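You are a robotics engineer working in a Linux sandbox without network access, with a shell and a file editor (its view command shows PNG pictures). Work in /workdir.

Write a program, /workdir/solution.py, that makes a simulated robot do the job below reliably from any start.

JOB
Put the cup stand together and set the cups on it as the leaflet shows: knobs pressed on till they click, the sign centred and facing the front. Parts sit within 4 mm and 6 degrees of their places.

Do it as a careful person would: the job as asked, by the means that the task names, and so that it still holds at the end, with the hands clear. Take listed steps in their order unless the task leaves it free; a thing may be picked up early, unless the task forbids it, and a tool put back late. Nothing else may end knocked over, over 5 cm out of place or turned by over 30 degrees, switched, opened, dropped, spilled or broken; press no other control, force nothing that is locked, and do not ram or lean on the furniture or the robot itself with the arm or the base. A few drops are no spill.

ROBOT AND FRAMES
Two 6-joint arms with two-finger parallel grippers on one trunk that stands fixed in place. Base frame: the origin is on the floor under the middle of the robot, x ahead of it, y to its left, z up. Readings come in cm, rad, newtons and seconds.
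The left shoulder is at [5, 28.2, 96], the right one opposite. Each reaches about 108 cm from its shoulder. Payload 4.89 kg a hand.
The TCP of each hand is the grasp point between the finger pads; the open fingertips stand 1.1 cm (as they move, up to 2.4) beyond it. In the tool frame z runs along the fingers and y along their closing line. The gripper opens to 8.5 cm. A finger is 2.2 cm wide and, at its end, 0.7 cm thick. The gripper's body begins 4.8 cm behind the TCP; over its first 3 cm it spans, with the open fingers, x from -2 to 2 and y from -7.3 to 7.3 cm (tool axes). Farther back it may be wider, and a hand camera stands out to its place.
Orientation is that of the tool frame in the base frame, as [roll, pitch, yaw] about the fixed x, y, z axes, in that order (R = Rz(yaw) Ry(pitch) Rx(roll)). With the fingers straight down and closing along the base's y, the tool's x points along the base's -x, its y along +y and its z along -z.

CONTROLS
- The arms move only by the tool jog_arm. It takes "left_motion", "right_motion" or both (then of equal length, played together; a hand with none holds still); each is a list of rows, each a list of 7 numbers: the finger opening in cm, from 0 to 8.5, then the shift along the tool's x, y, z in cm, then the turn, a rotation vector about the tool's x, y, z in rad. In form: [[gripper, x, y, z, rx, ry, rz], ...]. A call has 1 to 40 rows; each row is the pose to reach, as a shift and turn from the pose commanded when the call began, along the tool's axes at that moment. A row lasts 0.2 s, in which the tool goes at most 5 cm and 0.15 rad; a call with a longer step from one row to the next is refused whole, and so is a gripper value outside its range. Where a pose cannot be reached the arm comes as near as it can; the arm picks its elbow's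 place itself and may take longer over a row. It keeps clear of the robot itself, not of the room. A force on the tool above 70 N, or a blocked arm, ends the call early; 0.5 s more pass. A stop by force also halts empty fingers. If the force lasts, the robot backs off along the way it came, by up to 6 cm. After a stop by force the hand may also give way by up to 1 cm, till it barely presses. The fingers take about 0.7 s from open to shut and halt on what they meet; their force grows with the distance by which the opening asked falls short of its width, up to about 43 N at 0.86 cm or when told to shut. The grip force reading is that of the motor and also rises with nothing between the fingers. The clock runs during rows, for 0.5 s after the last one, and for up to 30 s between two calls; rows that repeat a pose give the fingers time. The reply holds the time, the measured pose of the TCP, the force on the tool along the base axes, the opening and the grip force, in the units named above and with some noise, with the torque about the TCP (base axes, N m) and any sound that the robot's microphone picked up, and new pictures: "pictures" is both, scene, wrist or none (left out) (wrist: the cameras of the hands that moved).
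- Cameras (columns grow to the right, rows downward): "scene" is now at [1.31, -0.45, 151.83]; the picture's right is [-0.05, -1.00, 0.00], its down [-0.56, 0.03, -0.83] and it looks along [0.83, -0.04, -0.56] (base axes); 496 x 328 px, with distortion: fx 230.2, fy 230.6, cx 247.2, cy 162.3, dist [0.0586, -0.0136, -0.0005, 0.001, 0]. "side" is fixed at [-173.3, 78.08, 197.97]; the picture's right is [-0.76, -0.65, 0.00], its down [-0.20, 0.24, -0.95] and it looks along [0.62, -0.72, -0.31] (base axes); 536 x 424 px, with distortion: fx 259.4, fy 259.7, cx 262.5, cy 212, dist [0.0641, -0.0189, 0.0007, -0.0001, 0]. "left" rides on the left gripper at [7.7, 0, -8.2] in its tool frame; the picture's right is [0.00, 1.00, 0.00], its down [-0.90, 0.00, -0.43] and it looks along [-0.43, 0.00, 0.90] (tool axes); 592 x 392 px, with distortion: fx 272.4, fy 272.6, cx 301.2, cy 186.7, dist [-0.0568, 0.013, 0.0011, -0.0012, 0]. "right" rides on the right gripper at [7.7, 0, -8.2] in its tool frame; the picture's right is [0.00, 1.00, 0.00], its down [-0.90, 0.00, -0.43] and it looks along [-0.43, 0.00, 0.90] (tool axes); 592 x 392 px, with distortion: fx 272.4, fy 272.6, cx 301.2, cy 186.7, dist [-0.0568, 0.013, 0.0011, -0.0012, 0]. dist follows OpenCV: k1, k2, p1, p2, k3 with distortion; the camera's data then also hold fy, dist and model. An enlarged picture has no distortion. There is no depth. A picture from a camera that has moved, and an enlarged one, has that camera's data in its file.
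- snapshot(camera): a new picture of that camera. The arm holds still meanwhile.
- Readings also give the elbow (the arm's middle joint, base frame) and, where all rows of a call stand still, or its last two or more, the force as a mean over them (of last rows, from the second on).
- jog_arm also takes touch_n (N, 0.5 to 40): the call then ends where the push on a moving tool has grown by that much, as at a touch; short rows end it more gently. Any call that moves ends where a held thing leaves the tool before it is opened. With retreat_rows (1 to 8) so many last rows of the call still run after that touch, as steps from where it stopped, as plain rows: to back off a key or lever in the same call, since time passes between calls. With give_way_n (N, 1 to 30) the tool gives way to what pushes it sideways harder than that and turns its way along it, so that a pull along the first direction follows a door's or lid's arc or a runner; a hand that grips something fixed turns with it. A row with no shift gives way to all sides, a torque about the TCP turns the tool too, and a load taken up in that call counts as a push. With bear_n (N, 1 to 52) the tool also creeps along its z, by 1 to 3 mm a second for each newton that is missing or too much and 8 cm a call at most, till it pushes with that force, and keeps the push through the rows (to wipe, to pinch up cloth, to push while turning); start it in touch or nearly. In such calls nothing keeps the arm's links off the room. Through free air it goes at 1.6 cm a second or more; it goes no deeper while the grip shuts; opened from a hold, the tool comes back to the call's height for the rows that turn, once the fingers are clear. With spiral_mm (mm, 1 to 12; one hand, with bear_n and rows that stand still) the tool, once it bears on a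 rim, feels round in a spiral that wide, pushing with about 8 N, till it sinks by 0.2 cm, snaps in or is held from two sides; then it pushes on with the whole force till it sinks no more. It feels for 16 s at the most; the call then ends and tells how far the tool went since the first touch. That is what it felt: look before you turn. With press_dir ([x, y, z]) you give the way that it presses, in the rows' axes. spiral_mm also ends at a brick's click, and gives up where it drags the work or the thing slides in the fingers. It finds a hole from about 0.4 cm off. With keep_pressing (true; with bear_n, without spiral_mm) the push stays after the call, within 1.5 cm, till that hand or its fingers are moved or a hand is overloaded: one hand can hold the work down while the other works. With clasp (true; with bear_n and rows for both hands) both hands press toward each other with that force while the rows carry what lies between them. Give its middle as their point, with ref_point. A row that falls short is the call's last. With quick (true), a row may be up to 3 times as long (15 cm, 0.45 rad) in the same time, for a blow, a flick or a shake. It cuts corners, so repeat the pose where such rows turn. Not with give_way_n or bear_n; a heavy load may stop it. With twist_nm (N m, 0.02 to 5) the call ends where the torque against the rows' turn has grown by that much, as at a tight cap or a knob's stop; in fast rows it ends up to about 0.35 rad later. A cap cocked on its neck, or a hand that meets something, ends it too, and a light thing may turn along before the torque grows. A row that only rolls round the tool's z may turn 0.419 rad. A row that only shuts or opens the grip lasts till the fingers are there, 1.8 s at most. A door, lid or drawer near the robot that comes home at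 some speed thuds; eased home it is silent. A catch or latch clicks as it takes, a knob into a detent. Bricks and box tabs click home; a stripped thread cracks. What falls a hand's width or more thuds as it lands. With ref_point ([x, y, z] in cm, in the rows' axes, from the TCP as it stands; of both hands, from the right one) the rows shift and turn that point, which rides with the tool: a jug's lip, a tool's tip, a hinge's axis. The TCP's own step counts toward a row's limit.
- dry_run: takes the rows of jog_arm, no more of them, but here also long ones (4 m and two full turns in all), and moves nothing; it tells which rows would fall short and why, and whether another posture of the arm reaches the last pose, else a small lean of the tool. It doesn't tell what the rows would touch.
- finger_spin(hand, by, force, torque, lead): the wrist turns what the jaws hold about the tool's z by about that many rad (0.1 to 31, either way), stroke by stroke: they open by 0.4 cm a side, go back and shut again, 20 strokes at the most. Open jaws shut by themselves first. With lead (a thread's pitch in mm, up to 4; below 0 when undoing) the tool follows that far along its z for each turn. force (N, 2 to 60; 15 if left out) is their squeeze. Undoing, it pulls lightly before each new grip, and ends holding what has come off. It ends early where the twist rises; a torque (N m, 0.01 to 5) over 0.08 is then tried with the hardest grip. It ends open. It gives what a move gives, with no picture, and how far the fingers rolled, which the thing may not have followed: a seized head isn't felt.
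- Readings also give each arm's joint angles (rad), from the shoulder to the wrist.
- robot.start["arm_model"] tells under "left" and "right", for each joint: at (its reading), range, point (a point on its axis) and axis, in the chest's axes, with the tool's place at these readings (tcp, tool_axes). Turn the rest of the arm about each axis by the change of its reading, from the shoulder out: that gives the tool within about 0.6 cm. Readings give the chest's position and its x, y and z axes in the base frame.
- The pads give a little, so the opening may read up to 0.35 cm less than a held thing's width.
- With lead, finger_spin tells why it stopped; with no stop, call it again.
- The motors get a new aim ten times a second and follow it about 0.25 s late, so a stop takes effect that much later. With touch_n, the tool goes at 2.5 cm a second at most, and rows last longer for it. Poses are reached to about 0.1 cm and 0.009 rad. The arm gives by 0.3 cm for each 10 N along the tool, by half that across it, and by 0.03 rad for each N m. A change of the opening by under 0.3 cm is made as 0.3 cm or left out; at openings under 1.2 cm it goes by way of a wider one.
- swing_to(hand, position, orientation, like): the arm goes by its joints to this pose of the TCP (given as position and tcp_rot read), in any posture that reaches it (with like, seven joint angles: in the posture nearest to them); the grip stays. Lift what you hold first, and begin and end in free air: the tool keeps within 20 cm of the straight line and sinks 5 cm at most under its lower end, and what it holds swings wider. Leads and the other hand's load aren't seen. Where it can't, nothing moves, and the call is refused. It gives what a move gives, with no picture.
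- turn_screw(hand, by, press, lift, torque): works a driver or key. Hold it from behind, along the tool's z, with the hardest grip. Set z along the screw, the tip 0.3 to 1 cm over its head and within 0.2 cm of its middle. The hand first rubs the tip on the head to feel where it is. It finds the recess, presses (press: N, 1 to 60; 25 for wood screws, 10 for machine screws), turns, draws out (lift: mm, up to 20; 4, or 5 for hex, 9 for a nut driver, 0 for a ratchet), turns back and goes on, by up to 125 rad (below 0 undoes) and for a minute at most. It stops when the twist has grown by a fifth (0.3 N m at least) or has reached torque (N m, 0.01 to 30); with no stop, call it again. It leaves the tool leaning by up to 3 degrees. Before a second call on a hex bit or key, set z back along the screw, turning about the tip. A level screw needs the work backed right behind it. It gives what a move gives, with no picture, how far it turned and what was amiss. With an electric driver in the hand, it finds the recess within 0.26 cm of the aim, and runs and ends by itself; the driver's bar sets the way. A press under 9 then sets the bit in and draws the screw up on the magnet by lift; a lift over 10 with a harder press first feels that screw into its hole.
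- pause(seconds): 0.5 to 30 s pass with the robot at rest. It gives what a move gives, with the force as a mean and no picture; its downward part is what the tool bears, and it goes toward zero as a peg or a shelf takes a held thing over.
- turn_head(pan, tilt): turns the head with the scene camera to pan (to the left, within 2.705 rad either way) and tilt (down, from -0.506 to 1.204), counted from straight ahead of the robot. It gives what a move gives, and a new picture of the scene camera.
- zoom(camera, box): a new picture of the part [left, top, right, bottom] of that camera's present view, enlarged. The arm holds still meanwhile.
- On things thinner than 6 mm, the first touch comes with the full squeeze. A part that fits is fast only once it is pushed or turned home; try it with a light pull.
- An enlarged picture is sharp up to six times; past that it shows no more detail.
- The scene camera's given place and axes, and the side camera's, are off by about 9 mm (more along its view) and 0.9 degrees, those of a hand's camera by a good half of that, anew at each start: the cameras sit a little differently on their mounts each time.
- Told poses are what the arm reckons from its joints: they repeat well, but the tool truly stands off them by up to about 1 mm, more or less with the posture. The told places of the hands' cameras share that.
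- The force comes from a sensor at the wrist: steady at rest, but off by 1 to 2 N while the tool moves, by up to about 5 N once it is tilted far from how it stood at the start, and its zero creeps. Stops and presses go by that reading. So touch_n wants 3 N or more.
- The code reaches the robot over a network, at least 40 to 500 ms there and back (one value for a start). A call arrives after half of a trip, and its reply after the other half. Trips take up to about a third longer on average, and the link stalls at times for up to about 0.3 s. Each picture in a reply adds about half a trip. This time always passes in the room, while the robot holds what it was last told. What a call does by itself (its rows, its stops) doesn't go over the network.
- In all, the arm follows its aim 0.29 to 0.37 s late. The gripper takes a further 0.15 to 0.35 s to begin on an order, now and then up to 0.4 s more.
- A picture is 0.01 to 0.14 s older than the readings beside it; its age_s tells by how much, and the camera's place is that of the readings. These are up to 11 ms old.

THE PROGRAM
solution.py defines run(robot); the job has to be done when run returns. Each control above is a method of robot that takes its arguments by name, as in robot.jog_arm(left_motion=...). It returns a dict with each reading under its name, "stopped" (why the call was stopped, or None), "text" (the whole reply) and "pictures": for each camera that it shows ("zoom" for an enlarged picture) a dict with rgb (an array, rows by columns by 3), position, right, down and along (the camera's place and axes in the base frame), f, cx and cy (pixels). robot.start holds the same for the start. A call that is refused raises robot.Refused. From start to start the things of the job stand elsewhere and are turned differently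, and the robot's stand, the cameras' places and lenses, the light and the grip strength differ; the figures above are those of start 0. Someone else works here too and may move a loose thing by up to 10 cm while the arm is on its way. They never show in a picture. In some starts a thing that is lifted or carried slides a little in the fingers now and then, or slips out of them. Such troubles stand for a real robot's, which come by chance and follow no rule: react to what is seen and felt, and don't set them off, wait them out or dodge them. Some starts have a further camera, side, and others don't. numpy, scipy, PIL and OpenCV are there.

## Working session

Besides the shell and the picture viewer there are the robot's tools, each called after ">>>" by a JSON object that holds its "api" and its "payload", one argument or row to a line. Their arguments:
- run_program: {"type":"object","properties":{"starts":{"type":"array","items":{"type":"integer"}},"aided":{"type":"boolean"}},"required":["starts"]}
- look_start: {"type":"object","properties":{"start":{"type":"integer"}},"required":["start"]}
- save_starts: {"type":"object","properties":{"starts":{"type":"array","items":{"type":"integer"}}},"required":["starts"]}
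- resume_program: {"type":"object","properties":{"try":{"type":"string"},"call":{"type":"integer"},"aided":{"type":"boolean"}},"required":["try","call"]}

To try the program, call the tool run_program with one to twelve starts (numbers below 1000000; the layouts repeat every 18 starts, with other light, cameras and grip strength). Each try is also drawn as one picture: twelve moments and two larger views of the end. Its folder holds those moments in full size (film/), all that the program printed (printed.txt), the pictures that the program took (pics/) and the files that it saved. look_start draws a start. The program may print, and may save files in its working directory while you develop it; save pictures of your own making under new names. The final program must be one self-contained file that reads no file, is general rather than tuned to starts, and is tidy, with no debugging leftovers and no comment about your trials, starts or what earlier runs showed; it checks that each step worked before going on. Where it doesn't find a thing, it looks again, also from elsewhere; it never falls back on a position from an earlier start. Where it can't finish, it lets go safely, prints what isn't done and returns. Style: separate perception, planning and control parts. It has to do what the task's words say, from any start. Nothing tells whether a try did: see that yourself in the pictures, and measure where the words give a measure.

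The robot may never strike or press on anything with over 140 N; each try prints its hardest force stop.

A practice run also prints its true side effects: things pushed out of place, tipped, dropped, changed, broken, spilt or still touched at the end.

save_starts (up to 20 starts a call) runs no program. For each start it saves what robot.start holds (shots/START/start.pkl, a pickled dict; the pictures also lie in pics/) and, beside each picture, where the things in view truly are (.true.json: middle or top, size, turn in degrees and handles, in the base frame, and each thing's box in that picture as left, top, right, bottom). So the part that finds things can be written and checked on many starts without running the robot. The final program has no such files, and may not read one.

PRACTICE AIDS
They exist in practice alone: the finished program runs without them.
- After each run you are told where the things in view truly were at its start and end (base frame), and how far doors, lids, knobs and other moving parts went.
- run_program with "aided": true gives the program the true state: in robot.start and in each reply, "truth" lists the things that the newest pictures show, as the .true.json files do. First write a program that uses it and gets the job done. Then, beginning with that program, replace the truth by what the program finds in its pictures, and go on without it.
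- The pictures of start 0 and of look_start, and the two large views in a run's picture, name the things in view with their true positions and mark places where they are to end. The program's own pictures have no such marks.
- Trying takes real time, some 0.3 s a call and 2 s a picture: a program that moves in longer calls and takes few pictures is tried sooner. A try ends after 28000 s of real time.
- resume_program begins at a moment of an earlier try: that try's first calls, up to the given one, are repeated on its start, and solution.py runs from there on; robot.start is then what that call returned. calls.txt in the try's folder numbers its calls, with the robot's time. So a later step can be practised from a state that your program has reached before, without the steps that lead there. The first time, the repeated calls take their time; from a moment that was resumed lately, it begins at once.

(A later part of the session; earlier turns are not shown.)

```bash
cd /workdir/dev; cat src/d2_search.py src/d3_scene.py
```

```text
# ---- Finding: a part's sections are swept over maps of what the pictures show at each height ----

# Brightness, red over green and green over blue, as logarithms and compared with the table: means and spreads.
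MATERIALS = {
    "table": ((-0.05, 0.0, 0.0), (0.3, 0.022, 0.035)),
    "dark wood": ((-0.65, 0.17, 0.08), (0.35, 0.05, 0.06)),
    "mid wood": ((-0.8, 0.2, 0.28), (0.4, 0.06, 0.08)),
    "light wood": ((0.1, 0.035, 0.13), (0.4, 0.035, 0.035)),
    "cream": ((0.5, -0.035, -0.05), (0.16, 0.04, 0.03)),
    "black": ((-0.8, -0.07, -0.15), (0.35, 0.05, 0.06)),
    "white": ((0.25, -0.13, -0.19), (0.4, 0.04, 0.06)),
    "green": ((-0.9, -0.33, 0.1), (0.45, 0.09, 0.12)),
    "red": ((-1.1, 1.1, -0.18), (0.6, 0.4, 0.15)),
}
MADE_OF = {BASE: ["dark wood"], POST: ["dark wood"], SIDE: ["mid wood"], KNOB: ["black"], SIGN: ["cream", "white"],
           SHELF: ["light wood"], RACK: ["light wood", "mid wood"], HOLDER: ["light wood", "cream"],
           LEAFLET_FOOT: ["white", "cream"]}
FAINTEST_SIGHTING = 0.12
CELL = 0.4
GRID = np.stack(np.meshgrid(np.arange(48, 132, CELL), np.arange(-76, 70, CELL), indexing="ij"), -1)
IN_REACH = (np.abs(GRID[..., 0] - 86) < 20) & (np.abs(GRID[..., 1]) < 45)


def tints(picture):
    red, green, blue = np.moveaxis(np.log(cv2.GaussianBlur(picture.rgb, (0, 0), 0.8) + 4), -1, 0)
    return np.dstack([(red + green + blue) / 3, red - green, green - blue])


def from_above(picture, image, height, hidden=None):
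    """The image as it lies on a level plane, and where the picture shows that plane."""
    points = np.column_stack([GRID.reshape(-1, 2), np.full(GRID[..., 0].size, height)])
    pixels = picture.pixels(points).reshape(GRID.shape).astype(np.float32)
    shown = ~(picture.mask(picture.screen) if hidden is None else hidden)
    return (cv2.remap(image, pixels, None, cv2.INTER_LINEAR),
            cv2.remap(shown.astype(np.uint8), pixels, None, cv2.INTER_NEAREST) > 0)


def table_height(pictures):
    """About the table's height: the pictures agree best on the plane of the flat parts that lie on it."""
    greys = [tints(picture)[..., 0] for picture in pictures]

    def agreement(height):
        details = []
        for picture, grey in zip(pictures, greys):
            flat, shown = from_above(picture, grey, height)
            detail = cv2.GaussianBlur(flat, (0, 0), 1.5) - cv2.GaussianBlur(flat, (0, 0), 6)
            details.append(np.clip(detail, -0.1, 0.1) * (shown & IN_REACH))
        return sum((a * b).sum() for a, b in itertools.combinations(details, 2))

    rough = max(np.arange(56, 96, 2.0), key=agreement)
    return float(max(rough + np.arange(-1.5, 1.6, 0.5), key=agreement)) - 1.5


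def table_tint(pictures, height):
    """The commonest tint within reach."""
    flats = [from_above(picture, tints(picture), height) for picture in pictures]
    samples = np.vstack([flat[shown & IN_REACH] for flat, shown in flats])
    tint = np.median(samples, 0)
    for _ in range(20):
        tint = np.average(samples, 0, np.exp(-0.5 * (((samples - tint) / (0.3, 0.03, 0.03)) ** 2).sum(1)))
    return tint


def materials(picture):
    """For each material, how likely each pixel shows it."""
    tint = tints(picture) - picture.hand.table_tint
    odds = {name: (1 + (((tint - mean) / spread) ** 2).sum(2) / 8) ** -5.5 / np.prod(spread) ** 0.5
            for name, (mean, spread) in MATERIALS.items()}
    total = sum(odds.values()) + 1e-3
    return {name: (chance / total).astype(np.float32) for name, chance in odds.items()}


def made_of(thing):
    return (thing.colour,) if thing.colour else tuple(MADE_OF[thing.shape])


class Survey:
    """A set of pictures of the table, in which things are looked for."""

    def __init__(self, pictures, height):
        self.pictures, self.height = pictures, height
        self.chances = [materials(picture) for picture in pictures]
        self.look_past([])

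    def look_past(self, known):
        """From now on, what these things cover in the pictures counts as not seen."""
        screen = Solid.union(thing.shape.screen.moved(thing.pose).grown(0.15) for thing in known)
        self.hidden = [picture.mask(picture.screen + screen) for picture in self.pictures]
        self.known, self.columns = list(known), {}

    def column(self, names, low, high):
        """How well the pictures agree with these materials standing on each cell between two levels."""
        if (names, low, high) not in self.columns:
            total = count = 0
            for picture, chance, hidden in zip(self.pictures, self.chances, self.hidden):
                image = sum(chance[name] for name in names)
                flats, shown = zip(*(from_above(picture, image, self.height + z, hidden) for z in {low, high}))
                weight = np.mean(shown, 0, np.float32)
                total, count = total + np.where(shown, flats, 1).min(0) * weight, count + weight
            self.columns[names, low, high] = total / np.maximum(count, 1)
        return self.columns[names, low, high]

    def table_outline(self):
        top = (self.column(("table", "light wood", "mid wood", "cream"), 0, 0) > 0.5).astype(np.uint8)
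        top = cv2.morphologyEx(top, cv2.MORPH_CLOSE, np.ones((3, 3)))
        top = cv2.morphologyEx(top, cv2.MORPH_OPEN, np.ones((5, 5)))
        patches = cv2.findContours(top, cv2.RETR_EXTERNAL, cv2.CHAIN_APPROX_SIMPLE)[0]
        cells = max(patches, key=cv2.contourArea)[:, 0]
        return cv2.convexHull(GRID[cells[:, 1], cells[:, 0]].astype(np.float32))[:, 0]

    def bare_table(self):
        """The cells on which nothing but the table shows."""
        top = (self.column(("table", "light wood"), 0, 0) > 0.5).astype(np.uint8)
        return cv2.morphologyEx(top, cv2.MORPH_CLOSE, np.ones((4, 4))) > 0

    def candidates(self, group, allowed, count, yaws=None):
        """The likeliest places, as scores and poses, of a group of things that rests at the origin."""
        radius = max(np.linalg.norm(thing.corners()[:, :2], axis=1).max() for thing in group)
        kernels = footprint_kernels(group, radius)
        best, best_yaw = np.full(GRID.shape[:2], -1.0, np.float32), np.zeros(GRID.shape[:2])
        for yaw in yaws_of(group[0], np.clip(1 / radius, 0.07, 0.4)) if yaws is None else yaws:
            score = 0
            for key, kernel in kernels.items():
                middle = (len(kernel) - 1) / 2
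                spin = cv2.getRotationMatrix2D((middle, middle), math.degrees(yaw), 1)
                score += cv2.filter2D(self.column(*key), -1, cv2.warpAffine(kernel, spin, kernel.shape)) / len(kernels)
            best_yaw[score > best] = yaw
            best = np.maximum(best, score)
        best[~allowed] = -1
        found = []
        for _ in range(count):
            cell = np.unravel_index(best.argmax(), best.shape)
            found.append((float(best[cell]), upright(*GRID[cell], self.height, best_yaw[cell])))
            best[covered(group[0].solid().grown(1.0).moved(found[-1][1]))] = -1
        return found

    def find(self, group, allowed, count=1):
        """Up to so many sightings of the group, the best first, each as its merit and its things."""
        sightings = []
        for score, place in self.candidates(group, allowed, count + 2):
            if score > FAINTEST_SIGHTING:
                things = [thing.moved(place) for thing in group]
                match = fit(things, self.pictures, ON_TABLE, 1.0, self.known)
                if match.support > 0.45:
                    sightings.append((score * match.support, [thing.moved(match.motion) for thing in things]))
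        return sorted(sightings, key=lambda sighting: -sighting[0])[:count]


def yaws_of(thing, step):
    """Turns about the upright axis, so far apart, that make the thing look different."""
    return [0.0] if thing.shape.symmetry > 2 and abs(thing.pose[2, 2]) > 0.9 else np.arange(0, 2 * math.pi - 0.01, step)


def covered(solid, cells=GRID):
    """The cells over which a solid stands."""
    mask = np.zeros(cells.shape[:2], np.uint8)
    for corners in solid.corners().reshape(-1, 8, 3):
        outline = np.round((corners[:, 1::-1] - cells[0, 0, ::-1]) / CELL * 16).astype(np.int32)
        cv2.fillConvexPoly(mask, cv2.convexHull(outline), 1, shift=4)
    return mask > 0


def footprint_kernels(group, radius):
    """For each material and pair of levels, a filter that likes it under the things and dislikes it around them."""
    span = np.arange(-math.ceil(radius / CELL) - 4, math.ceil(radius / CELL) + 5) * CELL
    cells = np.stack(np.meshgrid(span, span, indexing="ij"), -1)
    footprints = {}
    for thing in group:
        solid = thing.solid()
        for k in np.nonzero(8 * solid.halves.prod(1) > 2)[0]:
            box = Solid(solid.poses[k:k + 1], solid.halves[k:k + 1])
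            low, high = np.sort(box.corners()[:, 2])[[0, -1]]
            key = made_of(thing), round(0.7 * low + 0.3 * high, 1), round(high - 0.2, 1)
            footprints[key] = footprints.get(key, False) | covered(box.grown(-0.15), cells)
    kernels = {}
    for key, inside in footprints.items():
        wider = cv2.dilate(inside.astype(np.uint8), cv2.getStructuringElement(cv2.MORPH_ELLIPSE, (7, 7)))
        around = (wider > 0) & ~inside
        kernels[key] = (inside / inside.sum() - 0.7 * around / around.sum()).astype(np.float32)
    return kernels


def face_shows(picture, thing, points, names):
    """How much of these materials the picture shows at the thing's points; None if it shows too few of them."""
    points = apply(thing.pose, points)
    points = points[picture.shows(points) & ~thing.shape.screen.moved(thing.pose).hides(picture.pose[:3, 3], points)]
    if len(points) < 10:
        return None
    column, row = np.round(picture.pixels(points)).astype(int).T
    chance = materials(picture)
    return float(sum(chance[name][row, column] for name in names).mean())


# ---- What is known of the room ----


class Scene:
    """The table, the base, the other things on it and the parts that are in their seats."""

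    def __init__(self, height):
        self.height = height
        self.table = self.bare = self.centre = self.base = self.leaflet = None
        self.things = []
        self.steps = leaflet_steps()
        self.seats = [seat for step in self.steps for seat in step]

    def stand(self):
        return [self.base] + [seat.part for seat in self.seats if seat.part]

    def empty_seats(self):
        return [seat for seat in self.seats if not seat.part]

    def place_of(self, seat):
        """The seat's pose in the room.  The sign's follows the slots, as the posts have some play."""
        place = self.base.pose @ seat.pose
        slots = [apply(inverse(place) @ thing.pose, (0, 0, 18.5)) for thing in self.stand() if thing.shape is POST]
        if seat.shape is SIGN and len(slots) == 2:
            (x0, y0, _), (x1, y1, _) = slots
            return place @ upright(0, (y0 + y1) / 2, 0, math.atan((y1 - y0) / (x1 - x0)))
        return place

    def others(self, *left_out):
        return [thing for thing in self.things if thing not in left_out]

    def packed_with(self, rack):
        """A rack or holder and the parts that stand in it."""
        return [rack] + [thing for thing in self.others(rack) if rack.solid().contains(thing.pose[None, :3, 3])[0]]

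    def forget(self, thing):
        self.things = self.others(thing)
        for seat in self.seats:
            seat.part = None if seat.part is thing else seat.part

    def with_only(self, *things):
        scene = copy.copy(self)
        scene.things = list(things)
        return scene

    def foreseen(self, site, seat):
        """The scene as it will be when the base is at the site and it is this seat's turn."""
        earlier = self.seats[:self.seats.index(seat)]
        used_up = {other.shape for other in earlier} - {seat.shape}
        return self.with_only(Thing(BASE, site), *[Thing(other.shape, site @ other.pose) for other in earlier],
                              *[thing for thing in self.others(*self.stand()) if thing.shape not in used_up])

    def loose(self, seat):
        """The parts that could go into the seat."""
        return [thing for thing in self.others(*self.stand()) if (thing.shape, thing.colour) == (seat.shape, seat.colour)]

    def riders(self):
        """The loose parts that lie on the stand."""
        room = Solid.of(((-13.2, 13.2), (-11.4, 11.4), (0, 30))).moved(self.base.pose)
        return [thing for thing in self.others(*self.stand()) if thing.shape in FALLEN and thing.solid().gap(room) < 0]

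    def inset(self, points):
        """How far inside the table's outline the points lie."""
        start, way = self.table, unit(np.roll(self.table, -1, 0) - self.table)
        return ((points[..., None, :2] - start) * way[:, ::-1] * (-1, 1)).sum(-1).min(-1)

    def furniture(self):
        """The table, the leaflet, and the chest that stands back from the table's right front corner."""
        front, right = self.table.min(0)
        solid = Solid.of(((front, 140), (right, 140), (self.height - 5, self.height)),
                         ((front + 26, 140), (right - 100, right - 3.5), (0, self.height + 22)),
                         ((front + 23, 140), (right - 100, right - 17), (0, self.height + 22)))
        return solid + self.leaflet.solid() if self.leaflet else solid

    def obstacles(self, *left_out):
        return Solid.union([self.furniture()] + [thing.solid() for thing in self.others(*left_out)])

    def open_area(self, *left_out):
        """The cells of the table, round the base, on which no known thing stands."""
        area = (self.inset(GRID) > 0.5) & (np.linalg.norm(GRID - self.centre, axis=2) < 62) & (GRID[..., 0] < 120)
        if self.leaflet:
            area &= ~covered(Solid.of(((-23, 23), (-3, 50), (0, 1))).moved(self.leaflet.pose))
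        return area & ~covered(Solid.union(thing.solid() for thing in self.others(*left_out)))

    def floors(self):
        """The levels over the table on which a part may have come to lie, each with its cells."""
        floors = {0.0: self.open_area(*self.things)}
        for thing in self.things:
            if thing.shape in (BASE, SHELF, RACK):
                level = round(2 * (thing.corners()[:, 2].max() - self.height)) / 2
                floors[level] = floors.get(level, False) | covered(thing.solid().grown(1.0))
        return floors


def find_base(survey, scene):
    """The base, roughly: the cameras are not calibrated yet, and it may be taken for turned about."""
    tries = []
    for score, place in survey.candidates([Thing(BASE, np.eye(4))], scene.inset(GRID) > 5, 2):
        for quarter in (0, 1):
            base = Thing(BASE, place @ upright(0, 0, 0, quarter * math.pi / 2))
            support = np.mean([fit([base], [picture], (2, 2, 1, 0, 0, 0.1), 2.0).support for picture in survey.pictures])
            tries.append((score * support, base))
    return max(tries, key=lambda entry: entry[0])[1]


def calibrate(base, albums):
    """Finds both the base and each camera's place on its hand, from a list of pictures by each.  False if it cannot."""
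    def adjust(pictures, height_spread, slacks):
        hand = pictures[0].hand
        for slack in slacks:
            match = fit([base], pictures, (2, 2, height_spread, 0, 0, 0.2), slack,
                        mount_spread=(0.6,) * 3 + (0.012,) * 3, pads=slack < 0.4)
            hand.mount, base.pose = hand.mount @ match.mount, match.motion @ base.pose
        return match.support

    first, second = albums
    guess, tries = base.pose, []
    for lift, half_turns in itertools.product((0, 1, -1), (0, 1)):
        first[0].hand.mount, base.pose = np.eye(4), guess @ upright(0, 0, lift, half_turns * math.pi)
        tries.append((adjust(first, 2.0, (1.6, 0.5)), first[0].hand.mount, base.pose))
        if half_turns and max(entry[0] for entry in tries) > 0.92:
            break
    _, first[0].hand.mount, base.pose = max(tries, key=lambda entry: entry[0])
    adjust(first, 2.0, [0.3])
    height = base.pose[2, 3]
    adjust(second, 2.0, (1.6, 0.5, 0.3))
    base.pose = shift(z=(height - base.pose[2, 3]) / 2) @ base.pose
    return min([adjust(album, 0, [0.3]) for album in albums]) > 0.8


def find_leaflet(survey, scene):
    near = np.linalg.norm(GRID - scene.base.pose[:2, 3], axis=2) < 32
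    score, place = survey.candidates([Thing(LEAFLET_FOOT, np.eye(4))], near, 1)[0]
    if score > 0.25:
        return Thing(LEAFLET, place @ upright(0, 0, 0, 0 if place[0, 1] > 0 else math.pi))


def find_packed(survey, scene):
    """Adds to the scene the rack and the holder, if it still lacks them, and the parts that stand in them."""
    for shape, packed in PACKED.items():
        if not any(thing.shape is shape for thing in scene.things):
            group = [Thing(shape, np.eye(4))] + [Thing(*entry) for entry in packed]
            for _, things in survey.find(group, scene.open_area()):
                scene.things += things


def find_laid_out(survey, scene):
    """Adds to the scene the parts that stand upright on the table."""
    survey.look_past([thing for thing in scene.things if thing.shape in (SIDE, POST, SIGN)])
    for seat in (step[0] for step in scene.steps if step[0].shape in (SHELF, KNOB, CUP)):
        group = [Thing(seat.shape, np.eye(4), seat.colour)]
        for _, things in survey.find(group, scene.open_area(), missing(scene, seat)):
            scene.things += things


def missing(scene, seat):
    """How many parts of the seat's kind are not accounted for."""
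    return sum(other.name == seat.name and not other.part for other in scene.seats) - len(scene.loose(seat))


def stray_sightings(survey, scene, seat):
    """Where a missing part for the seat may be, whichever way up and on whatever it lies; the likeliest first."""
    kind = Thing(seat.shape, np.eye(4), seat.colour)
    survey.look_past([thing for thing in scene.things if thing.shape in (SIDE, POST, SIGN) or thing.name == kind.name
                      or thing.shape is BASE and kind.shape is POST])
    sightings = []
    for rest, (level, cells) in itertools.product([resting(seat.shape)] + FALLEN[seat.shape], scene.floors().items()):
        thing = kind.moved(shift(z=level) @ rest)
        for score, place in survey.candidates([thing], cells, 2):
            if score > FAINTEST_SIGHTING:
                match = fit([thing.moved(place)], survey.pictures, FREE, 1.2, scene.things)
                sightings.append((score * match.support, thing.moved(match.motion @ place)))
    best = []
    for merit, thing in sorted(sightings, key=lambda sighting: -sighting[0]):
        if merit > 0.05 and fits_in(scene, thing, 1.0) and all(norm(thing.middle() - b.middle()) > 4 for b in best):
            best.append(thing)
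    return best


def fits_in(scene, thing, tolerance):
    """Whether the thing could be there, given where the table and the other things are."""
    others = [other.solid() for other in scene.others(thing) if other.shape not in (BASE, RACK, HOLDER)]
    return thing.solid().gap(Solid.union(others)) > -tolerance and thing.corners()[:, 2].min() > scene.height - tolerance


def identify(scene, thing, pictures):
    """Works out from close pictures how a stray part lies.  False if it is not there."""
    pivot = shift(*thing.middle())
    if np.ptp(thing.shape.corners, axis=0).max() < 6:
        floor = upright(*pivot[:2, 3], thing.corners()[:, 2].min())
        rests = [Thing(thing.shape, rest) for rest in [resting(thing.shape)] + FALLEN[thing.shape]]
        guesses = [floor @ upright(0, 0, 0, yaw) @ rest.pose @ inverse(thing.pose)
                   for rest in rests for yaw in yaws_of(rest, math.pi / 6)]
    else:
        frame = pose(pivot[:3, 3], thing.pose[:3, :3])
        flips = [about(frame, pose(rotation=turn(math.pi * axis))) for axis in np.eye(3)]
        flips += [about(frame, upright(0, 0, 0, QUARTER))] * (thing.shape is POST)
        tilts = [about(pivot, twist((0, 0, 0, x, y, 0))) for x, y in ((0.15, 0), (-0.15, 0), (0, 0.15), (0, -0.15))]
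        guesses = flips + tilts
    found = any([track(scene, [thing], pictures, FREE, slack, guesses=some) for slack, some in ((1.2, guesses), (0.3, []))])
    return found and fits_in(scene, thing, 0.5) and looks_like(thing, pictures)


def looks_like(thing, pictures):
    """Whether the pictures show the thing's material where it is."""
    shares = []
    for picture in pictures:
        chance = materials(picture)
        inside = picture.mask(thing.shape.screen.moved(thing.pose)) & ~picture.mask(picture.screen)
        shares += [sum(chance[name][inside].mean() for name in made_of(thing))] if inside.any() else []
    return max(shares, default=0) > 0.25


# ---- Keeping up with what moves ----

SETTLED = (0.15, 0.15, 0, 0, 0, 0.006)
IN_SEAT = (0.3, 0.3, 0.3, 0.1, 0.1, 0.05)
HELD = (0.09, 0.1, 0.07, 0.004, 0.005, 0.004)
SLIPPED = (0.6, 0.1, 0.6, 0.006, 0.15, 0.006)


def track(scene, things, pictures, spread, slack, pivot=None, guesses=()):
    """Corrects the poses of things that move as one, trying each guessed motion too.  False if they are not found."""
    best, best_merit = None, 0.0
    for guess, bonus in [(np.eye(4), 0.02)] + [(guess, 0.0) for guess in guesses]:
        match = fit([thing.moved(guess) for thing in things], pictures, spread, slack, scene.others(*things), pivot)
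        if match.good and match.support + bonus > best_merit:
            best, best_merit = match.motion @ guess, match.support + bonus
    for thing in things if best is not None else []:
        thing.pose = best @ thing.pose
    return best is not None


def track_load(scene, thing, pictures, pads):
    """The same for a thing in the fingers, whose pads touch it at that pose.  It may have slid down and swung."""
    tries = [(np.eye(4), HELD, 0.08)]
    for down, swing in itertools.product((0, 0.5), (0, -0.09, 0.09, -0.2, 0.2)):
        tries.append((about(pads, twist((0, 0, down, 0, swing, 0))), SLIPPED, -0.05 * down - 0.2 * abs(swing)))
    best, best_merit = None, 0.0
    for guess, spread, bonus in tries:
        match = fit([thing.moved(guess)], pictures, spread, 0.6, scene.others(thing), pads)
        if match.good and match.support + bonus > best_merit:
            best, best_merit = match.motion @ guess, match.support + bonus
    if best is not None:
        thing.pose = best @ thing.pose
    return best is not None


def relocate(scene, group, survey):
    """Follows a group of things that may have been pushed about, but not turned by much.  False if it is not found."""
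    anchor = group[0].pose
    near = np.linalg.norm(GRID - anchor[:2, 3], axis=2) < 20
    yaws = yaw_of(anchor) + np.arange(-0.6, 0.61, 0.06)
    places = survey.candidates([thing.moved(inverse(anchor)) for thing in group], near, 2, yaws)
    guesses = [place @ inverse(anchor) for score, place in places if score > FAINTEST_SIGHTING]
    return track(scene, group, survey.pictures, ON_TABLE, 1.0, guesses=guesses)


def is_gone(scene, thing, pictures):
    """Whether the pictures show the thing's place without it."""
    match = fit([thing], pictures, (0.15, 0.15, 0.1, 0.01, 0.01, 0.01), 0.4, scene.others(thing))
    return match.seen >= 10 and match.support < 0.42


def refresh(scene, pictures):
    """Brings the scene up to date: follows what is about in its place and forgets what is not."""
    survey = Survey(pictures, scene.height)
    groups = [scene.stand()] + [scene.packed_with(thing) for thing in scene.things if thing.shape in PACKED]
    for group in groups:
        relocate(scene, group, survey)
    held = [thing for group in groups for thing in group[1:] if thing.shape is not KNOB]
    for thing in held + scene.others(*itertools.chain(*groups)):
        if (thing in held or not track(scene, [thing], pictures, ON_TABLE, 0.8)) and is_gone(scene, thing, pictures):
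            scene.forget(thing)


def like_pose(shape, place, present):
    """Of the poses in which the part looks the same at that place, the one nearest to the present one."""
    spin = yaw_of(inverse(place) @ present)
    return place @ upright(0, 0, 0, spin if shape.symmetry > 2 else spin - wrap(spin, 2 * math.pi / shape.symmetry))


def misfit(thing, place):
    """How far the thing's middle is off from that place, and by what angle it is turned against it."""
    error = inverse(like_pose(thing.shape, place, thing.pose)) @ thing.pose
    middle = apply(inverse(thing.pose), thing.middle())
    return norm(apply(error, middle) - middle), norm(turn_vector(error[:3, :3]))


def is_seated(seat, place, thing):
    off, angle = misfit(thing, place)
    return off < 0.3 and angle < 0.07 and lean_of(inverse(place) @ thing.pose) < seat.lean


def has_caught(seat, place, thing):
    """Whether the part leans as if one edge were on the seat's rim.  If so, the next aim is put toward the other."""
    lean = (inverse(place) @ thing.pose)[:2, 2]
    if norm(lean) > seat.lean:
        seat.bias += 0.12 * unit(lean)
    return norm(lean) > seat.lean


def face_print(sign, picture):
    """Turns the sign's pose about if the face that the picture shows is not what that pose makes it."""
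    side = np.sign(apply(inverse(sign.pose), picture.pose[:3, 3])[1])
    points = np.array([(x, 0.27 * side, z) for x in np.arange(-7, 7, 0.13) for z in np.arange(2, 3.6, 0.2)])
    share = face_shows(picture, sign, points, ["red", "dark wood"])
    if share is not None and (share > 0.08) == (side > 0):
        sign.pose = sign.pose @ upright(0, 0, 0, math.pi)
    return share is not None
```

```bash
cd /workdir/dev; cat src/e_arm.py src/f1_grips.py
```

```text
# =============================================================================
# PLANNING
# =============================================================================

SLACK = 1.2
CLOSE, ROOMY = 0.7, 3.0


class Arm:
    """What an arm can reach and where its links then are."""

    def __init__(self, side):
        self.shoulder = SHOULDERS[side]
        self.outward = 1 if side == "left" else -1

    def chain(self, position, along):
        """The wrist, the way of its link, the normal of the arm's plane and the forearm's end."""
        wrist = position - HAND_LENGTH * along
        x, y, _ = np.moveaxis(wrist - self.shoulder, -1, 0)
        heading = np.arctan2(y, x) + self.outward * np.arcsin(WRIST_OFFSET / np.maximum(np.hypot(x, y), WRIST_OFFSET))
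        normal = np.stack([-np.sin(heading), np.cos(heading), 0 * heading], -1)
        link = unit(np.cross(along, normal))
        return wrist, link, normal, wrist - WRIST_LINK * link + self.outward * WRIST_OFFSET * normal

    def roll(self, poses):
        link = self.chain(poses[..., :3, 3], poses[..., :3, 2])[1]
        return np.arctan2(-(link * poses[..., :3, 1]).sum(-1), -(link * poses[..., :3, 0]).sum(-1))

    def stretch(self, position, along):
        return np.linalg.norm(self.chain(position, along)[3] - self.shoulder, axis=-1)

    def slack(self, poses):
        """How much farther the arm could stretch; far below zero where the wrist cannot turn so."""
        _, _, normal, end = self.chain(poses[..., :3, 3], poses[..., :3, 2])
        awry = (np.abs(self.roll(poses)) > ROLL_LIMIT) | (np.abs((normal * poses[..., :3, 2]).sum(-1)) > SIDEWAYS_LIMIT)
        return np.where(awry, -99.0, UPPER_ARM + FOREARM - np.linalg.norm(end - self.shoulder, axis=-1))

    def drawn_in(self, place, slack=SLACK):
        """The pose, brought toward the shoulder as far as is needed to reach it."""
        place = place.copy()
        for _ in range(4):
            over = self.stretch(place[:3, 3], place[:3, 2]) + slack - UPPER_ARM - FOREARM
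            place[:2, 3] += max(over, 0) * 1.05 * unit(self.shoulder[:2] - place[:2, 3])
        return place

    def links(self, place):
        """The wrist and the forearm as boxes."""
        wrist, link, normal, end = self.chain(place[:3, 3], place[:3, 2])
        way, span = unit(end - self.shoulder), min(norm(end - self.shoulder), UPPER_ARM + FOREARM)
        ahead = (UPPER_ARM ** 2 - FOREARM ** 2 + span ** 2) / (2 * span)
        elbow = self.shoulder + ahead * way + math.sqrt(max(UPPER_ARM ** 2 - ahead ** 2, 0)) * np.cross(way, normal)
        bend = wrist - WRIST_LINK * link

        def bar(a, b, across, radius):
            along = unit(b - a)
            frame = np.array([along, across, np.cross(along, across)]).T
            return Solid(pose((a + b) / 2, frame)[None], np.array([[norm(b - a) / 2 + radius + 1, radius, radius]]))

        return bar(bend, wrist, place[:3, 2], 4.0) + bar(end, bend, link, 4.0) + bar(elbow, end, normal, 4.0)

    def glide(self, start, goal, step=1.0):
        """Poses in small steps from one to the other, with the wrist rolling the way that is open."""
        ends = np.array([start, goal])
        rolls = self.roll(ends)
        swing = norm(start[:3, 2] - goal[:3, 2]) + abs(rolls[1] - rolls[0]) + apart(start, goal) / 50
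        count = max(1, math.ceil(max(norm(goal[:3, 3] - start[:3, 3]), swing / 0.034) / step))
        share = np.arange(1, count + 1)[:, None] / count
        position = start[:3, 3] + share * (goal[:3, 3] - start[:3, 3])
        along = unit(start[:3, 2] + share * (goal[:3, 2] - start[:3, 2]))
        link = self.chain(position, along)[1]
        roll = rolls[0] + share * (rolls[1] - rolls[0])
        x = -np.cos(roll) * link + np.sin(roll) * np.cross(along, link)
        poses = np.tile(np.eye(4), (count, 1, 1))
        poses[:, :3] = np.stack([x, np.cross(along, x), along, position], -1)
        return poses

    def clearance(self, place, body, obstacles):
        return (body.moved(place) + self.links(place)).gap(obstacles)

    def ascent(self, place, level):
        """Stops on the way up to a level: straight up as far as the arm reaches, and from there drawn in."""
        column = np.array([shift(z=z) @ place for z in np.linspace(0, level - place[2, 3], 12)])
        reached = np.cumprod(self.slack(column) > SLACK).sum()
        return [*column[reached - 1:reached][:len(column) - reached], self.drawn_in(column[-1])]

    def route(self, start, goal, body, obstacles, pace):
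        """A free way for the hand and its load, as poses a pace apart and closer where it is tight; or None."""
        least = min(CLOSE, *(self.clearance(end, body, obstacles) - 0.15 for end in (start, goal)))
        level = max(start[2, 3], goal[2, 3])
        for offset in ((0, 0), (0, 7), (0, -7), (-6, 0)):
            beside = shift(*offset) @ goal
            options = [[start, beside, goal]]
            for back, rise in itertools.product((0, 8, 18), (0, 3, 6, 10, 14, 19, 25)):
                up, down = self.ascent(start, level + rise), self.ascent(beside, level + rise)[::-1]
                detour = [shift(-back) @ up[-1], shift(-back) @ down[0]]
                options.append([start, *up, *detour, *down, beside, goal])
            best, best_cost = None, math.inf
            for stops in sorted(options, key=path_length):
                if path_length(stops) >= best_cost:
                    break
                rows, cost = self.walk(stops, body, obstacles, pace, least, best_cost)
                if cost < best_cost:
                    best, best_cost = rows, cost
            if best is not None:
                return best

    def walk(self, stops, body, obstacles, pace, least, budget):
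        """Paces out a path through the stops; its cost grows with its length and its tightness."""
        rows, cost = [], path_length(stops)
        gap = self.clearance(stops[0], body, obstacles)
        for start, goal in zip(stops, stops[1:]):
            if np.allclose(start, goal):
                continue
            poses, k = self.glide(start, goal), -1
            if self.slack(poses).min() < min(SLACK, *self.slack(np.array([stops[0], stops[-1]]))) - 0.4:
                return None, math.inf
            while k < len(poses) - 1:
                stride = int(np.clip(gap, 1, pace))
                k = min(k + stride, len(poses) - 1)
                gap = self.clearance(poses[k], body, obstacles)
                cost += 2 * stride * max(0.0, ROOMY - gap) ** 2
                if gap < least or cost >= budget:
                    return None, math.inf
                rows.append(poses[k])
        return rows, cost


def path_length(stops):
    return sum(norm(b[:3, 3] - a[:3, 3]) for a, b in zip(stops, stops[1:]))


# ---- Grips ----

TILTS = np.arange(-5, 6) * 0.15
FALLEN_TILTS = (0, 0.3, -0.3, 0.6, 0.8, 0.95, -0.6)
TIP_CLEARANCE = 0.25
LIFT_OUT = {SIDE: 2.5, POST: 3.5, SIGN: 2.8}
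HOVER = 1.3


@dataclass
class Grip:
    """The tool's pose in a part's frame, the width between the pads there, and how awkward it is."""
    pose: np.ndarray
    width: float
    opening: float
    cost: float


def pinches(shape):
    """Where an upright part is taken: the point, the tool's yaw, the width, how far the pads go past, a cost."""
    across, along = (math.pi / 2, -math.pi / 2), (0, math.pi)
    if shape is SIDE:
        points = [((0, 4, 8.5), 0), ((0, 4, 9.1), 0.2), ((0, -1.5, 5.2), 1.5)]
        return [(point, yaw, 1.6, 1.8, cost + 3 * (yaw < 0)) for point, cost in points for yaw in across]
    if shape is SHELF:
        return [((x, 0, 0), yaw, 5.6, 0.9, 0.3 * abs(x + 2 * math.cos(yaw)) + 0.05 * x * x)
                for x in (0, -2, 2, -4.5, 4.5, -8, 8, -11, 11) for yaw in along]
    if shape is POST:
        return [((0, 0, z), yaw, 1.6, 1.8, 0.3 * (z - 16) + (yaw in along)) for z in (16.5, 17.5) for yaw in across + along]
    if shape is SIGN:
        return [((x, 0, 3.6), yaw, 0.5, 1.8, 0.25 * abs(x)) for x in range(-6, 7, 2) for yaw in along]
    if shape is KNOB:
        return [((0, 0, 0), 0, 1.8, 0.9, 0)]
    return [((0, 0, 2.9), 0, 5.0, 1.3, 0)]


def fallen_pinches(shape):
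    """Where a part that lies on its side is taken: the points in its own frame and the width there."""
    return {
        SIDE: [((0, 6, 9.0), 6.0), ((0, 6, 8.2), 6.0)],
        KNOB: [((0, 0, 1.75), 1.8), ((0, 0, 0.25), 1.8)],
        POST: [((0, 0, z), 1.6) for z in (10, 13, 15.5)],
        SIGN: [((x, 0, 2.75), 5.5) for x in (0, -3, 3)],
        CUP: [((0, 0, 2.9), 5.0), ((0, 0, 1.7), 4.6)],
    }.get(shape, [])


@functools.cache
def grips(shape):
    """All ways to hold the part, the best first."""
    options = [(np.eye(4), *pinch, tilt) for pinch in pinches(shape) for tilt in TILTS]
    options += [(rest, apply(rest, point), yaw, width, 1.1, 6.0, tilt) for rest in FALLEN[shape] if rest[2, 2] > -0.9
                for point, width in fallen_pinches(shape) for yaw in (0, math.pi) for tilt in FALLEN_TILTS]
    found = []
    for rest, (x, y, z), yaw, width, past, cost, tilt in options:
        z = max(z, TIP_CLEARANCE + past * math.cos(tilt) + 1.1 * abs(math.sin(tilt)))
        place = inverse(rest) @ hand_pose((x, y, z), yaw, tilt) @ shift(z=past - fingertip(width))
        if gripper(width + 0.8).moved(place).gap(shape.solid) > 0.25:
            found.append(Grip(place, width, width + 1.7, cost + 4 * abs(tilt - 0.02) + 6 * tilt ** 2))
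    return sorted(found, key=lambda grip: grip.cost)


def rim_grips():
    """Grips for sliding the base: one finger in a groove, the other outside."""
    return [Grip(hand_pose((x, y, 1.5 + fingertip(2.7)), yaw), 2.7, 3.5, 0.1 * abs(y))
            for x in (-12.16, 12.16) for y in (-8, -4, 0) for yaw in (math.pi / 2, -math.pi / 2)]


def spins(shape):
    """The turns about the upright axis that leave the part looking the same."""
    return np.array([upright(0, 0, 0, 2 * math.pi * k / shape.symmetry) for k in range(shape.symmetry)])


def strain(arm, poses, rise):
    """How hard it is for the arm to take these poses and to rise from them; infinite where it cannot."""
    slack = np.minimum(arm.slack(poses), arm.slack(shift(z=rise) @ poses))
    tilt = np.arccos(np.clip(-poses[..., 2, 2], -1, 1))
    cost = 0.6 * np.maximum(5 - slack, 0) + 0.4 * np.abs(arm.roll(poses)) + 20 * np.maximum(tilt - 0.8, 0)
    return np.where((slack < SLACK) | (tilt > 1.65) | (np.abs(poses[..., 2, 1]) > 0.4) & (tilt < 1.4), np.inf, cost)


def tightness(arm, place, body, obstacles, rise):
    """How tight it is for the hand at this pose and on its way up; infinite where it would touch."""
    if arm.clearance(place, body, obstacles) < 0.12:
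        return math.inf
    gap = min(arm.clearance(shift(z=z) @ place, body, obstacles) for z in (1.0, rise))
    return math.inf if gap < 0.3 else 5 * max(1.1 - gap, 0)


def best_spin(arm, place, shape, grip, obstacles, rise, budget=math.inf):
    """The easiest of the part's like poses at this place for the grip, and its cost."""
    poses = place @ spins(shape)
    strains = strain(arm, poses @ grip.pose, rise)
    body = gripper(grip.opening) + fingers(grip.width)
    best = None, math.inf
    for k in np.argsort(strains):
        if strains[k] >= min(budget, best[1]):
            break
        cost = strains[k] + tightness(arm, poses[k] @ grip.pose, body, obstacles, rise)
        best = (poses[k], cost) if cost < best[1] else best
    return best


# ---- Transfers ----


@dataclass(eq=False)
class Transfer:
    """A way to take a part and to set it down, with the part's poses at both ends."""
    hand: object
    thing: Thing
    grip: Grip
    start: np.ndarray
    goal: np.ndarray
    cost: float


def lift_out(thing):
    return LIFT_OUT.get(thing.shape, 3.0)


def taking_cost(scene, hands, thing, place):
    """How hard it would be to take the thing from that place."""
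    obstacles, best = scene.obstacles(thing), math.inf
    for grip, hand in itertools.product(grips(thing.shape), hands):
        cost = best_spin(hand.arm, place, thing.shape, grip, obstacles, lift_out(thing), best - grip.cost)[1]
        best = min(best, grip.cost + cost)
    return best


def plan_transfer(scene, hands, things, goal, depth):
    """The easiest way to bring one of the things to the goal, where it goes in so deep; or None."""
    best = None
    for thing in things:
        obstacles = scene.obstacles(thing)
        for grip, hand in itertools.product(grips(thing.shape), hands):
            budget = (best.cost if best else math.inf) - grip.cost
            end, setting = best_spin(hand.arm, goal, thing.shape, grip, obstacles, depth + HOVER, budget)
            if setting < budget:
                start, taking = best_spin(hand.arm, thing.pose, thing.shape, grip, obstacles, lift_out(thing),
                                          budget - setting)
                if taking + setting < budget:
                    best = Transfer(hand, thing, grip, start, end, grip.cost + taking + setting)
    return best


def plan_seat(scene, hands, seat, things):
    """The transfer that fills the seat and leaves the best parts for the other seats of its kind; or None."""
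    if seat.shape.symmetry > 2:
        things = [thing for thing in things if lean_of(thing.pose) < 0.4]
    if seat.shape.symmetry > 2 or len(things) == 1:
        return plan_transfer(scene, hands, things, scene.place_of(seat), seat.depth)
    seats = [other for other in scene.empty_seats() if other.shape is seat.shape]
    scenes = [scene] + [scene.foreseen(scene.base.pose, other) for other in seats[1:]]
    options = [[plan_transfer(then, hands, [thing], scene.place_of(other), other.depth) for thing in things]
               for other, then in zip(seats, scenes)]
    orders = [order for order in itertools.permutations(range(len(things))) if options[0][order[0]]]
    if orders:
        order = min(orders, key=lambda order: sum(row[k].cost if row[k] else 30 for row, k in zip(options, order)))
        return options[0][order[0]]


def free_spots(scene, thing, near, keep_out):
    """Spots on the table with room for the thing and the fingers, the handiest near a point first."""
    area = scene.open_area(thing) & scene.bare & ~covered(keep_out)
    crowd = ~scene.bare | covered(keep_out + Solid.union(other.solid() for other in scene.others(thing)))
    room = cv2.distanceTransform((~crowd | (scene.inset(GRID) < 1)).astype(np.uint8), cv2.DIST_L2, 3) * CELL
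    radius = min(np.linalg.norm(thing.shape.corners[:, :2], axis=1).max(), 4.5)
    cost = (0.3 * np.linalg.norm(GRID - near, axis=2) + 5 * np.maximum(radius + 2.8 - room, 0)
            + np.maximum(GRID[..., 0] - 82, 0) + 2 * np.maximum(radius + 5 - scene.inset(GRID), 0))
    cost[~area | (room < radius + 1.5) | (scene.inset(GRID) < radius + 2.0)] = np.inf
    while np.isfinite(cost.min()):
        spot = GRID[np.unravel_index(cost.argmin(), cost.shape)]
        yield np.append(spot, scene.height)
        cost[np.linalg.norm(GRID - spot, axis=2) < 3] = np.inf


def resting_poses(scene, thing, spot):
    """The poses in which the thing has room at the spot: upright where it stands so by itself, else lying."""
    rests = [resting(thing.shape)] * (thing.shape not in (POST, SIGN))
    if not rests or lean_of(thing.pose) > 0.4:
        rests += [rest for rest in FALLEN[thing.shape] if rest[2, 2] > -0.9]
    others = Solid.union(other.solid() for other in scene.others(thing) if other.corners()[:, 2].max() > spot[2] + 0.3)
    for rest in rests:
        for yaw in yaws_of(Thing(thing.shape, rest), math.pi / 6):
            there = Thing(thing.shape, upright(*spot, yaw) @ rest, thing.colour)
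            if (there.solid().gap(others) > 1.0 and scene.inset(there.corners()).min() > 1.0
                    and scene.bare[covered(there.solid())].all()):
                yield there


def plan_parking(scene, hands, thing, keep_out, later):
    """A transfer that sets the thing down outside of the solid, where it is handy in the later scene; or None."""
    best, best_cost = None, math.inf
    for rank, spot in enumerate(itertools.islice(free_spots(scene, thing, thing.pose[:2, 3], keep_out), 40)):
        for there in resting_poses(scene, thing, spot):
            cost = 0.3 * rank + 10 * lean_of(there.pose)
            cost += taking_cost(later, hands, thing, there.pose) if cost < best_cost else math.inf
            transfer = cost < best_cost and plan_transfer(scene, hands, [thing], there.pose, 0)
            if transfer and cost + transfer.cost < best_cost:
                best, best_cost = transfer, cost + transfer.cost
    return best


def plan_stopover(scene, hands, thing, seat):
    """A transfer of the thing to a spot from which it can go to the seat, or at least be stood up; or None."""
    near = (thing.pose[:2, 3] + scene.place_of(seat)[:2, 3]) / 2 - (12, 0)
    spots = itertools.islice(free_spots(scene, thing, near, Solid.of()), 30)
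    best, best_cost = None, math.inf
    for rank, spot in enumerate(itertools.chain([apply(scene.base.pose, (0, 0, 2))] * (thing.shape is SIDE), spots)):
        if best and rank > 5:
            break
        for there in resting_poses(scene, thing, spot):
            transfer = plan_transfer(scene, hands, [thing], there.pose, 0)
            if transfer and rank + transfer.cost < best_cost:
                there.pose = transfer.goal
                then = scene.with_only(*scene.others(thing), there)
                if thing.shape.symmetry > 2 and lean_of(there.pose) > 1:
                    onward, detour = plan_transfer(then, hands, [there], upright(*spot), 0), 15
                else:
                    onward, detour = plan_seat(then, hands, seat, [there]), 0
                if onward and rank + transfer.cost + onward.cost + detour < best_cost:
                    best, best_cost = transfer, rank + transfer.cost + onward.cost + detour
    return best


# ---- Where to build ----


def building_strain(scene, hands, places):
    """For each place of the base, how hard the parts that cannot be held aslant are to put on."""
    total = np.zeros(len(places))
    for shape in (SIDE, SHELF, POST, SIGN):
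        seats = [seat for seat in scene.seats if seat.shape is shape and not seat.part]
        costs = np.full((len(seats), len(seats), len(places)), 60.0)
        for row, thing in zip(costs, scene.loose(seats[0]) if seats else []):
            obstacles = scene.obstacles(*scene.loose(seats[0]))
            for grip, hand in itertools.product(grips(shape), hands):
                taking = best_spin(hand.arm, thing.pose, shape, grip, obstacles, lift_out(thing))[1]
                for k, seat in enumerate(seats if taking < math.inf else []):
                    poses = places[:, None] @ (seat.pose @ spins(shape) @ grip.pose)
                    row[k] = np.minimum(row[k], grip.cost + taking + strain(hand.arm, poses, seat.depth + HOVER).min(1))
        total += np.min([costs[range(len(seats)), order].sum(0) for order in itertools.permutations(range(len(seats)))], 0)
    return total


def swept(base, goal):
    """The room that the base passes through as it slides straight to the goal."""
    return Solid.union(BASE.solid.moved(place) for place in slide(base.pose, goal, 3.0))


def slide(start, goal, step):
    """Upright poses from one to the other, both included."""
    spin = wrap(yaw_of(goal) - yaw_of(start))
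    count = max(1, math.ceil((apart(start, goal) + 20 * abs(spin)) / step))
    return [upright(*start[:3, 3] + share * (goal[:3, 3] - start[:3, 3]), yaw_of(start) + share * spin)
            for share in np.linspace(0, 1, count + 1)]


def in_the_way(scene, goal):
    """The knobs that the base would push on its way or crowd at the goal."""
    path, end = swept(scene.base, goal), BASE.solid.moved(goal)
    return [thing for thing in scene.others(*scene.stand())
            if thing.shape is KNOB and (thing.solid().gap(path) < 0.8 or thing.solid().gap(end) < 1.2)]


def plan_site(scene, hands):
    """The place for the base at which the stand is easiest to build, counting the trouble of sliding it there."""
    here = scene.base.pose
    offsets = np.array(list(itertools.product(np.arange(-22, 1, 1.0), np.arange(-12, 13, 1.5), (-0.24, -0.12, 0, 0.12, 0.24))))
    places = np.array([upright(here[0, 3] + x, here[1, 3] + y, here[2, 3], yaw_of(here) + yaw) for x, y, yaw in offsets])
    ways = np.hypot(offsets[:, 0], offsets[:, 1]) + 15 * np.abs(offsets[:, 2])
    costs = building_strain(scene, hands, places) + 0.15 * ways + 2 * (ways > 0)
    fixed = Solid.union(thing.solid() for thing in scene.others(*scene.stand()) if thing.shape is not KNOB)
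    racks, shelves = (Solid.union(thing.solid() for thing in scene.things if thing.shape is shape) for shape in (RACK, SHELF))
    if scene.leaflet:
        fixed += LEAFLET_FOOT.solid.moved(scene.leaflet.pose)
    least = min(1.0, scene.base.solid().gap(fixed) - 0.1)
    best, best_cost = here, math.inf
    for k in np.argsort(costs):
        if costs[k] >= best_cost:
            break
        if scene.inset(apply(places[k], BASE.corners)).min() > 1.5 and swept(scene.base, places[k]).gap(fixed) >= least:
            body = BASE.solid.moved(places[k])
            cost = (costs[k] + 2 * len(in_the_way(scene, places[k])) + 4 * max(3.0 - body.gap(racks), 0)
                    + 8 * max(3.0 - body.gap(shelves), 0) + 3 * max(2.5 - body.gap(fixed), 0))
            if cost < best_cost:
                best, best_cost = places[k], cost
    return best


def plan_slide(scene, hands, goal):
    """The easiest way to slide the base to the goal; or None."""
    obstacles, best = scene.obstacles(scene.base), None
    places = np.array(slide(scene.base.pose, goal, 3.0))
    for grip, hand in itertools.product(rim_grips(), hands):
        cost = grip.cost + strain(hand.arm, places @ grip.pose, 4.0).max()
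        cost += max(tightness(hand.arm, place @ grip.pose, gripper(grip.opening), obstacles, 4.0) for place in places)
        if cost < (best.cost if best else math.inf):
            best = Transfer(hand, scene.base, grip, scene.base.pose, goal, cost)
    return best
```

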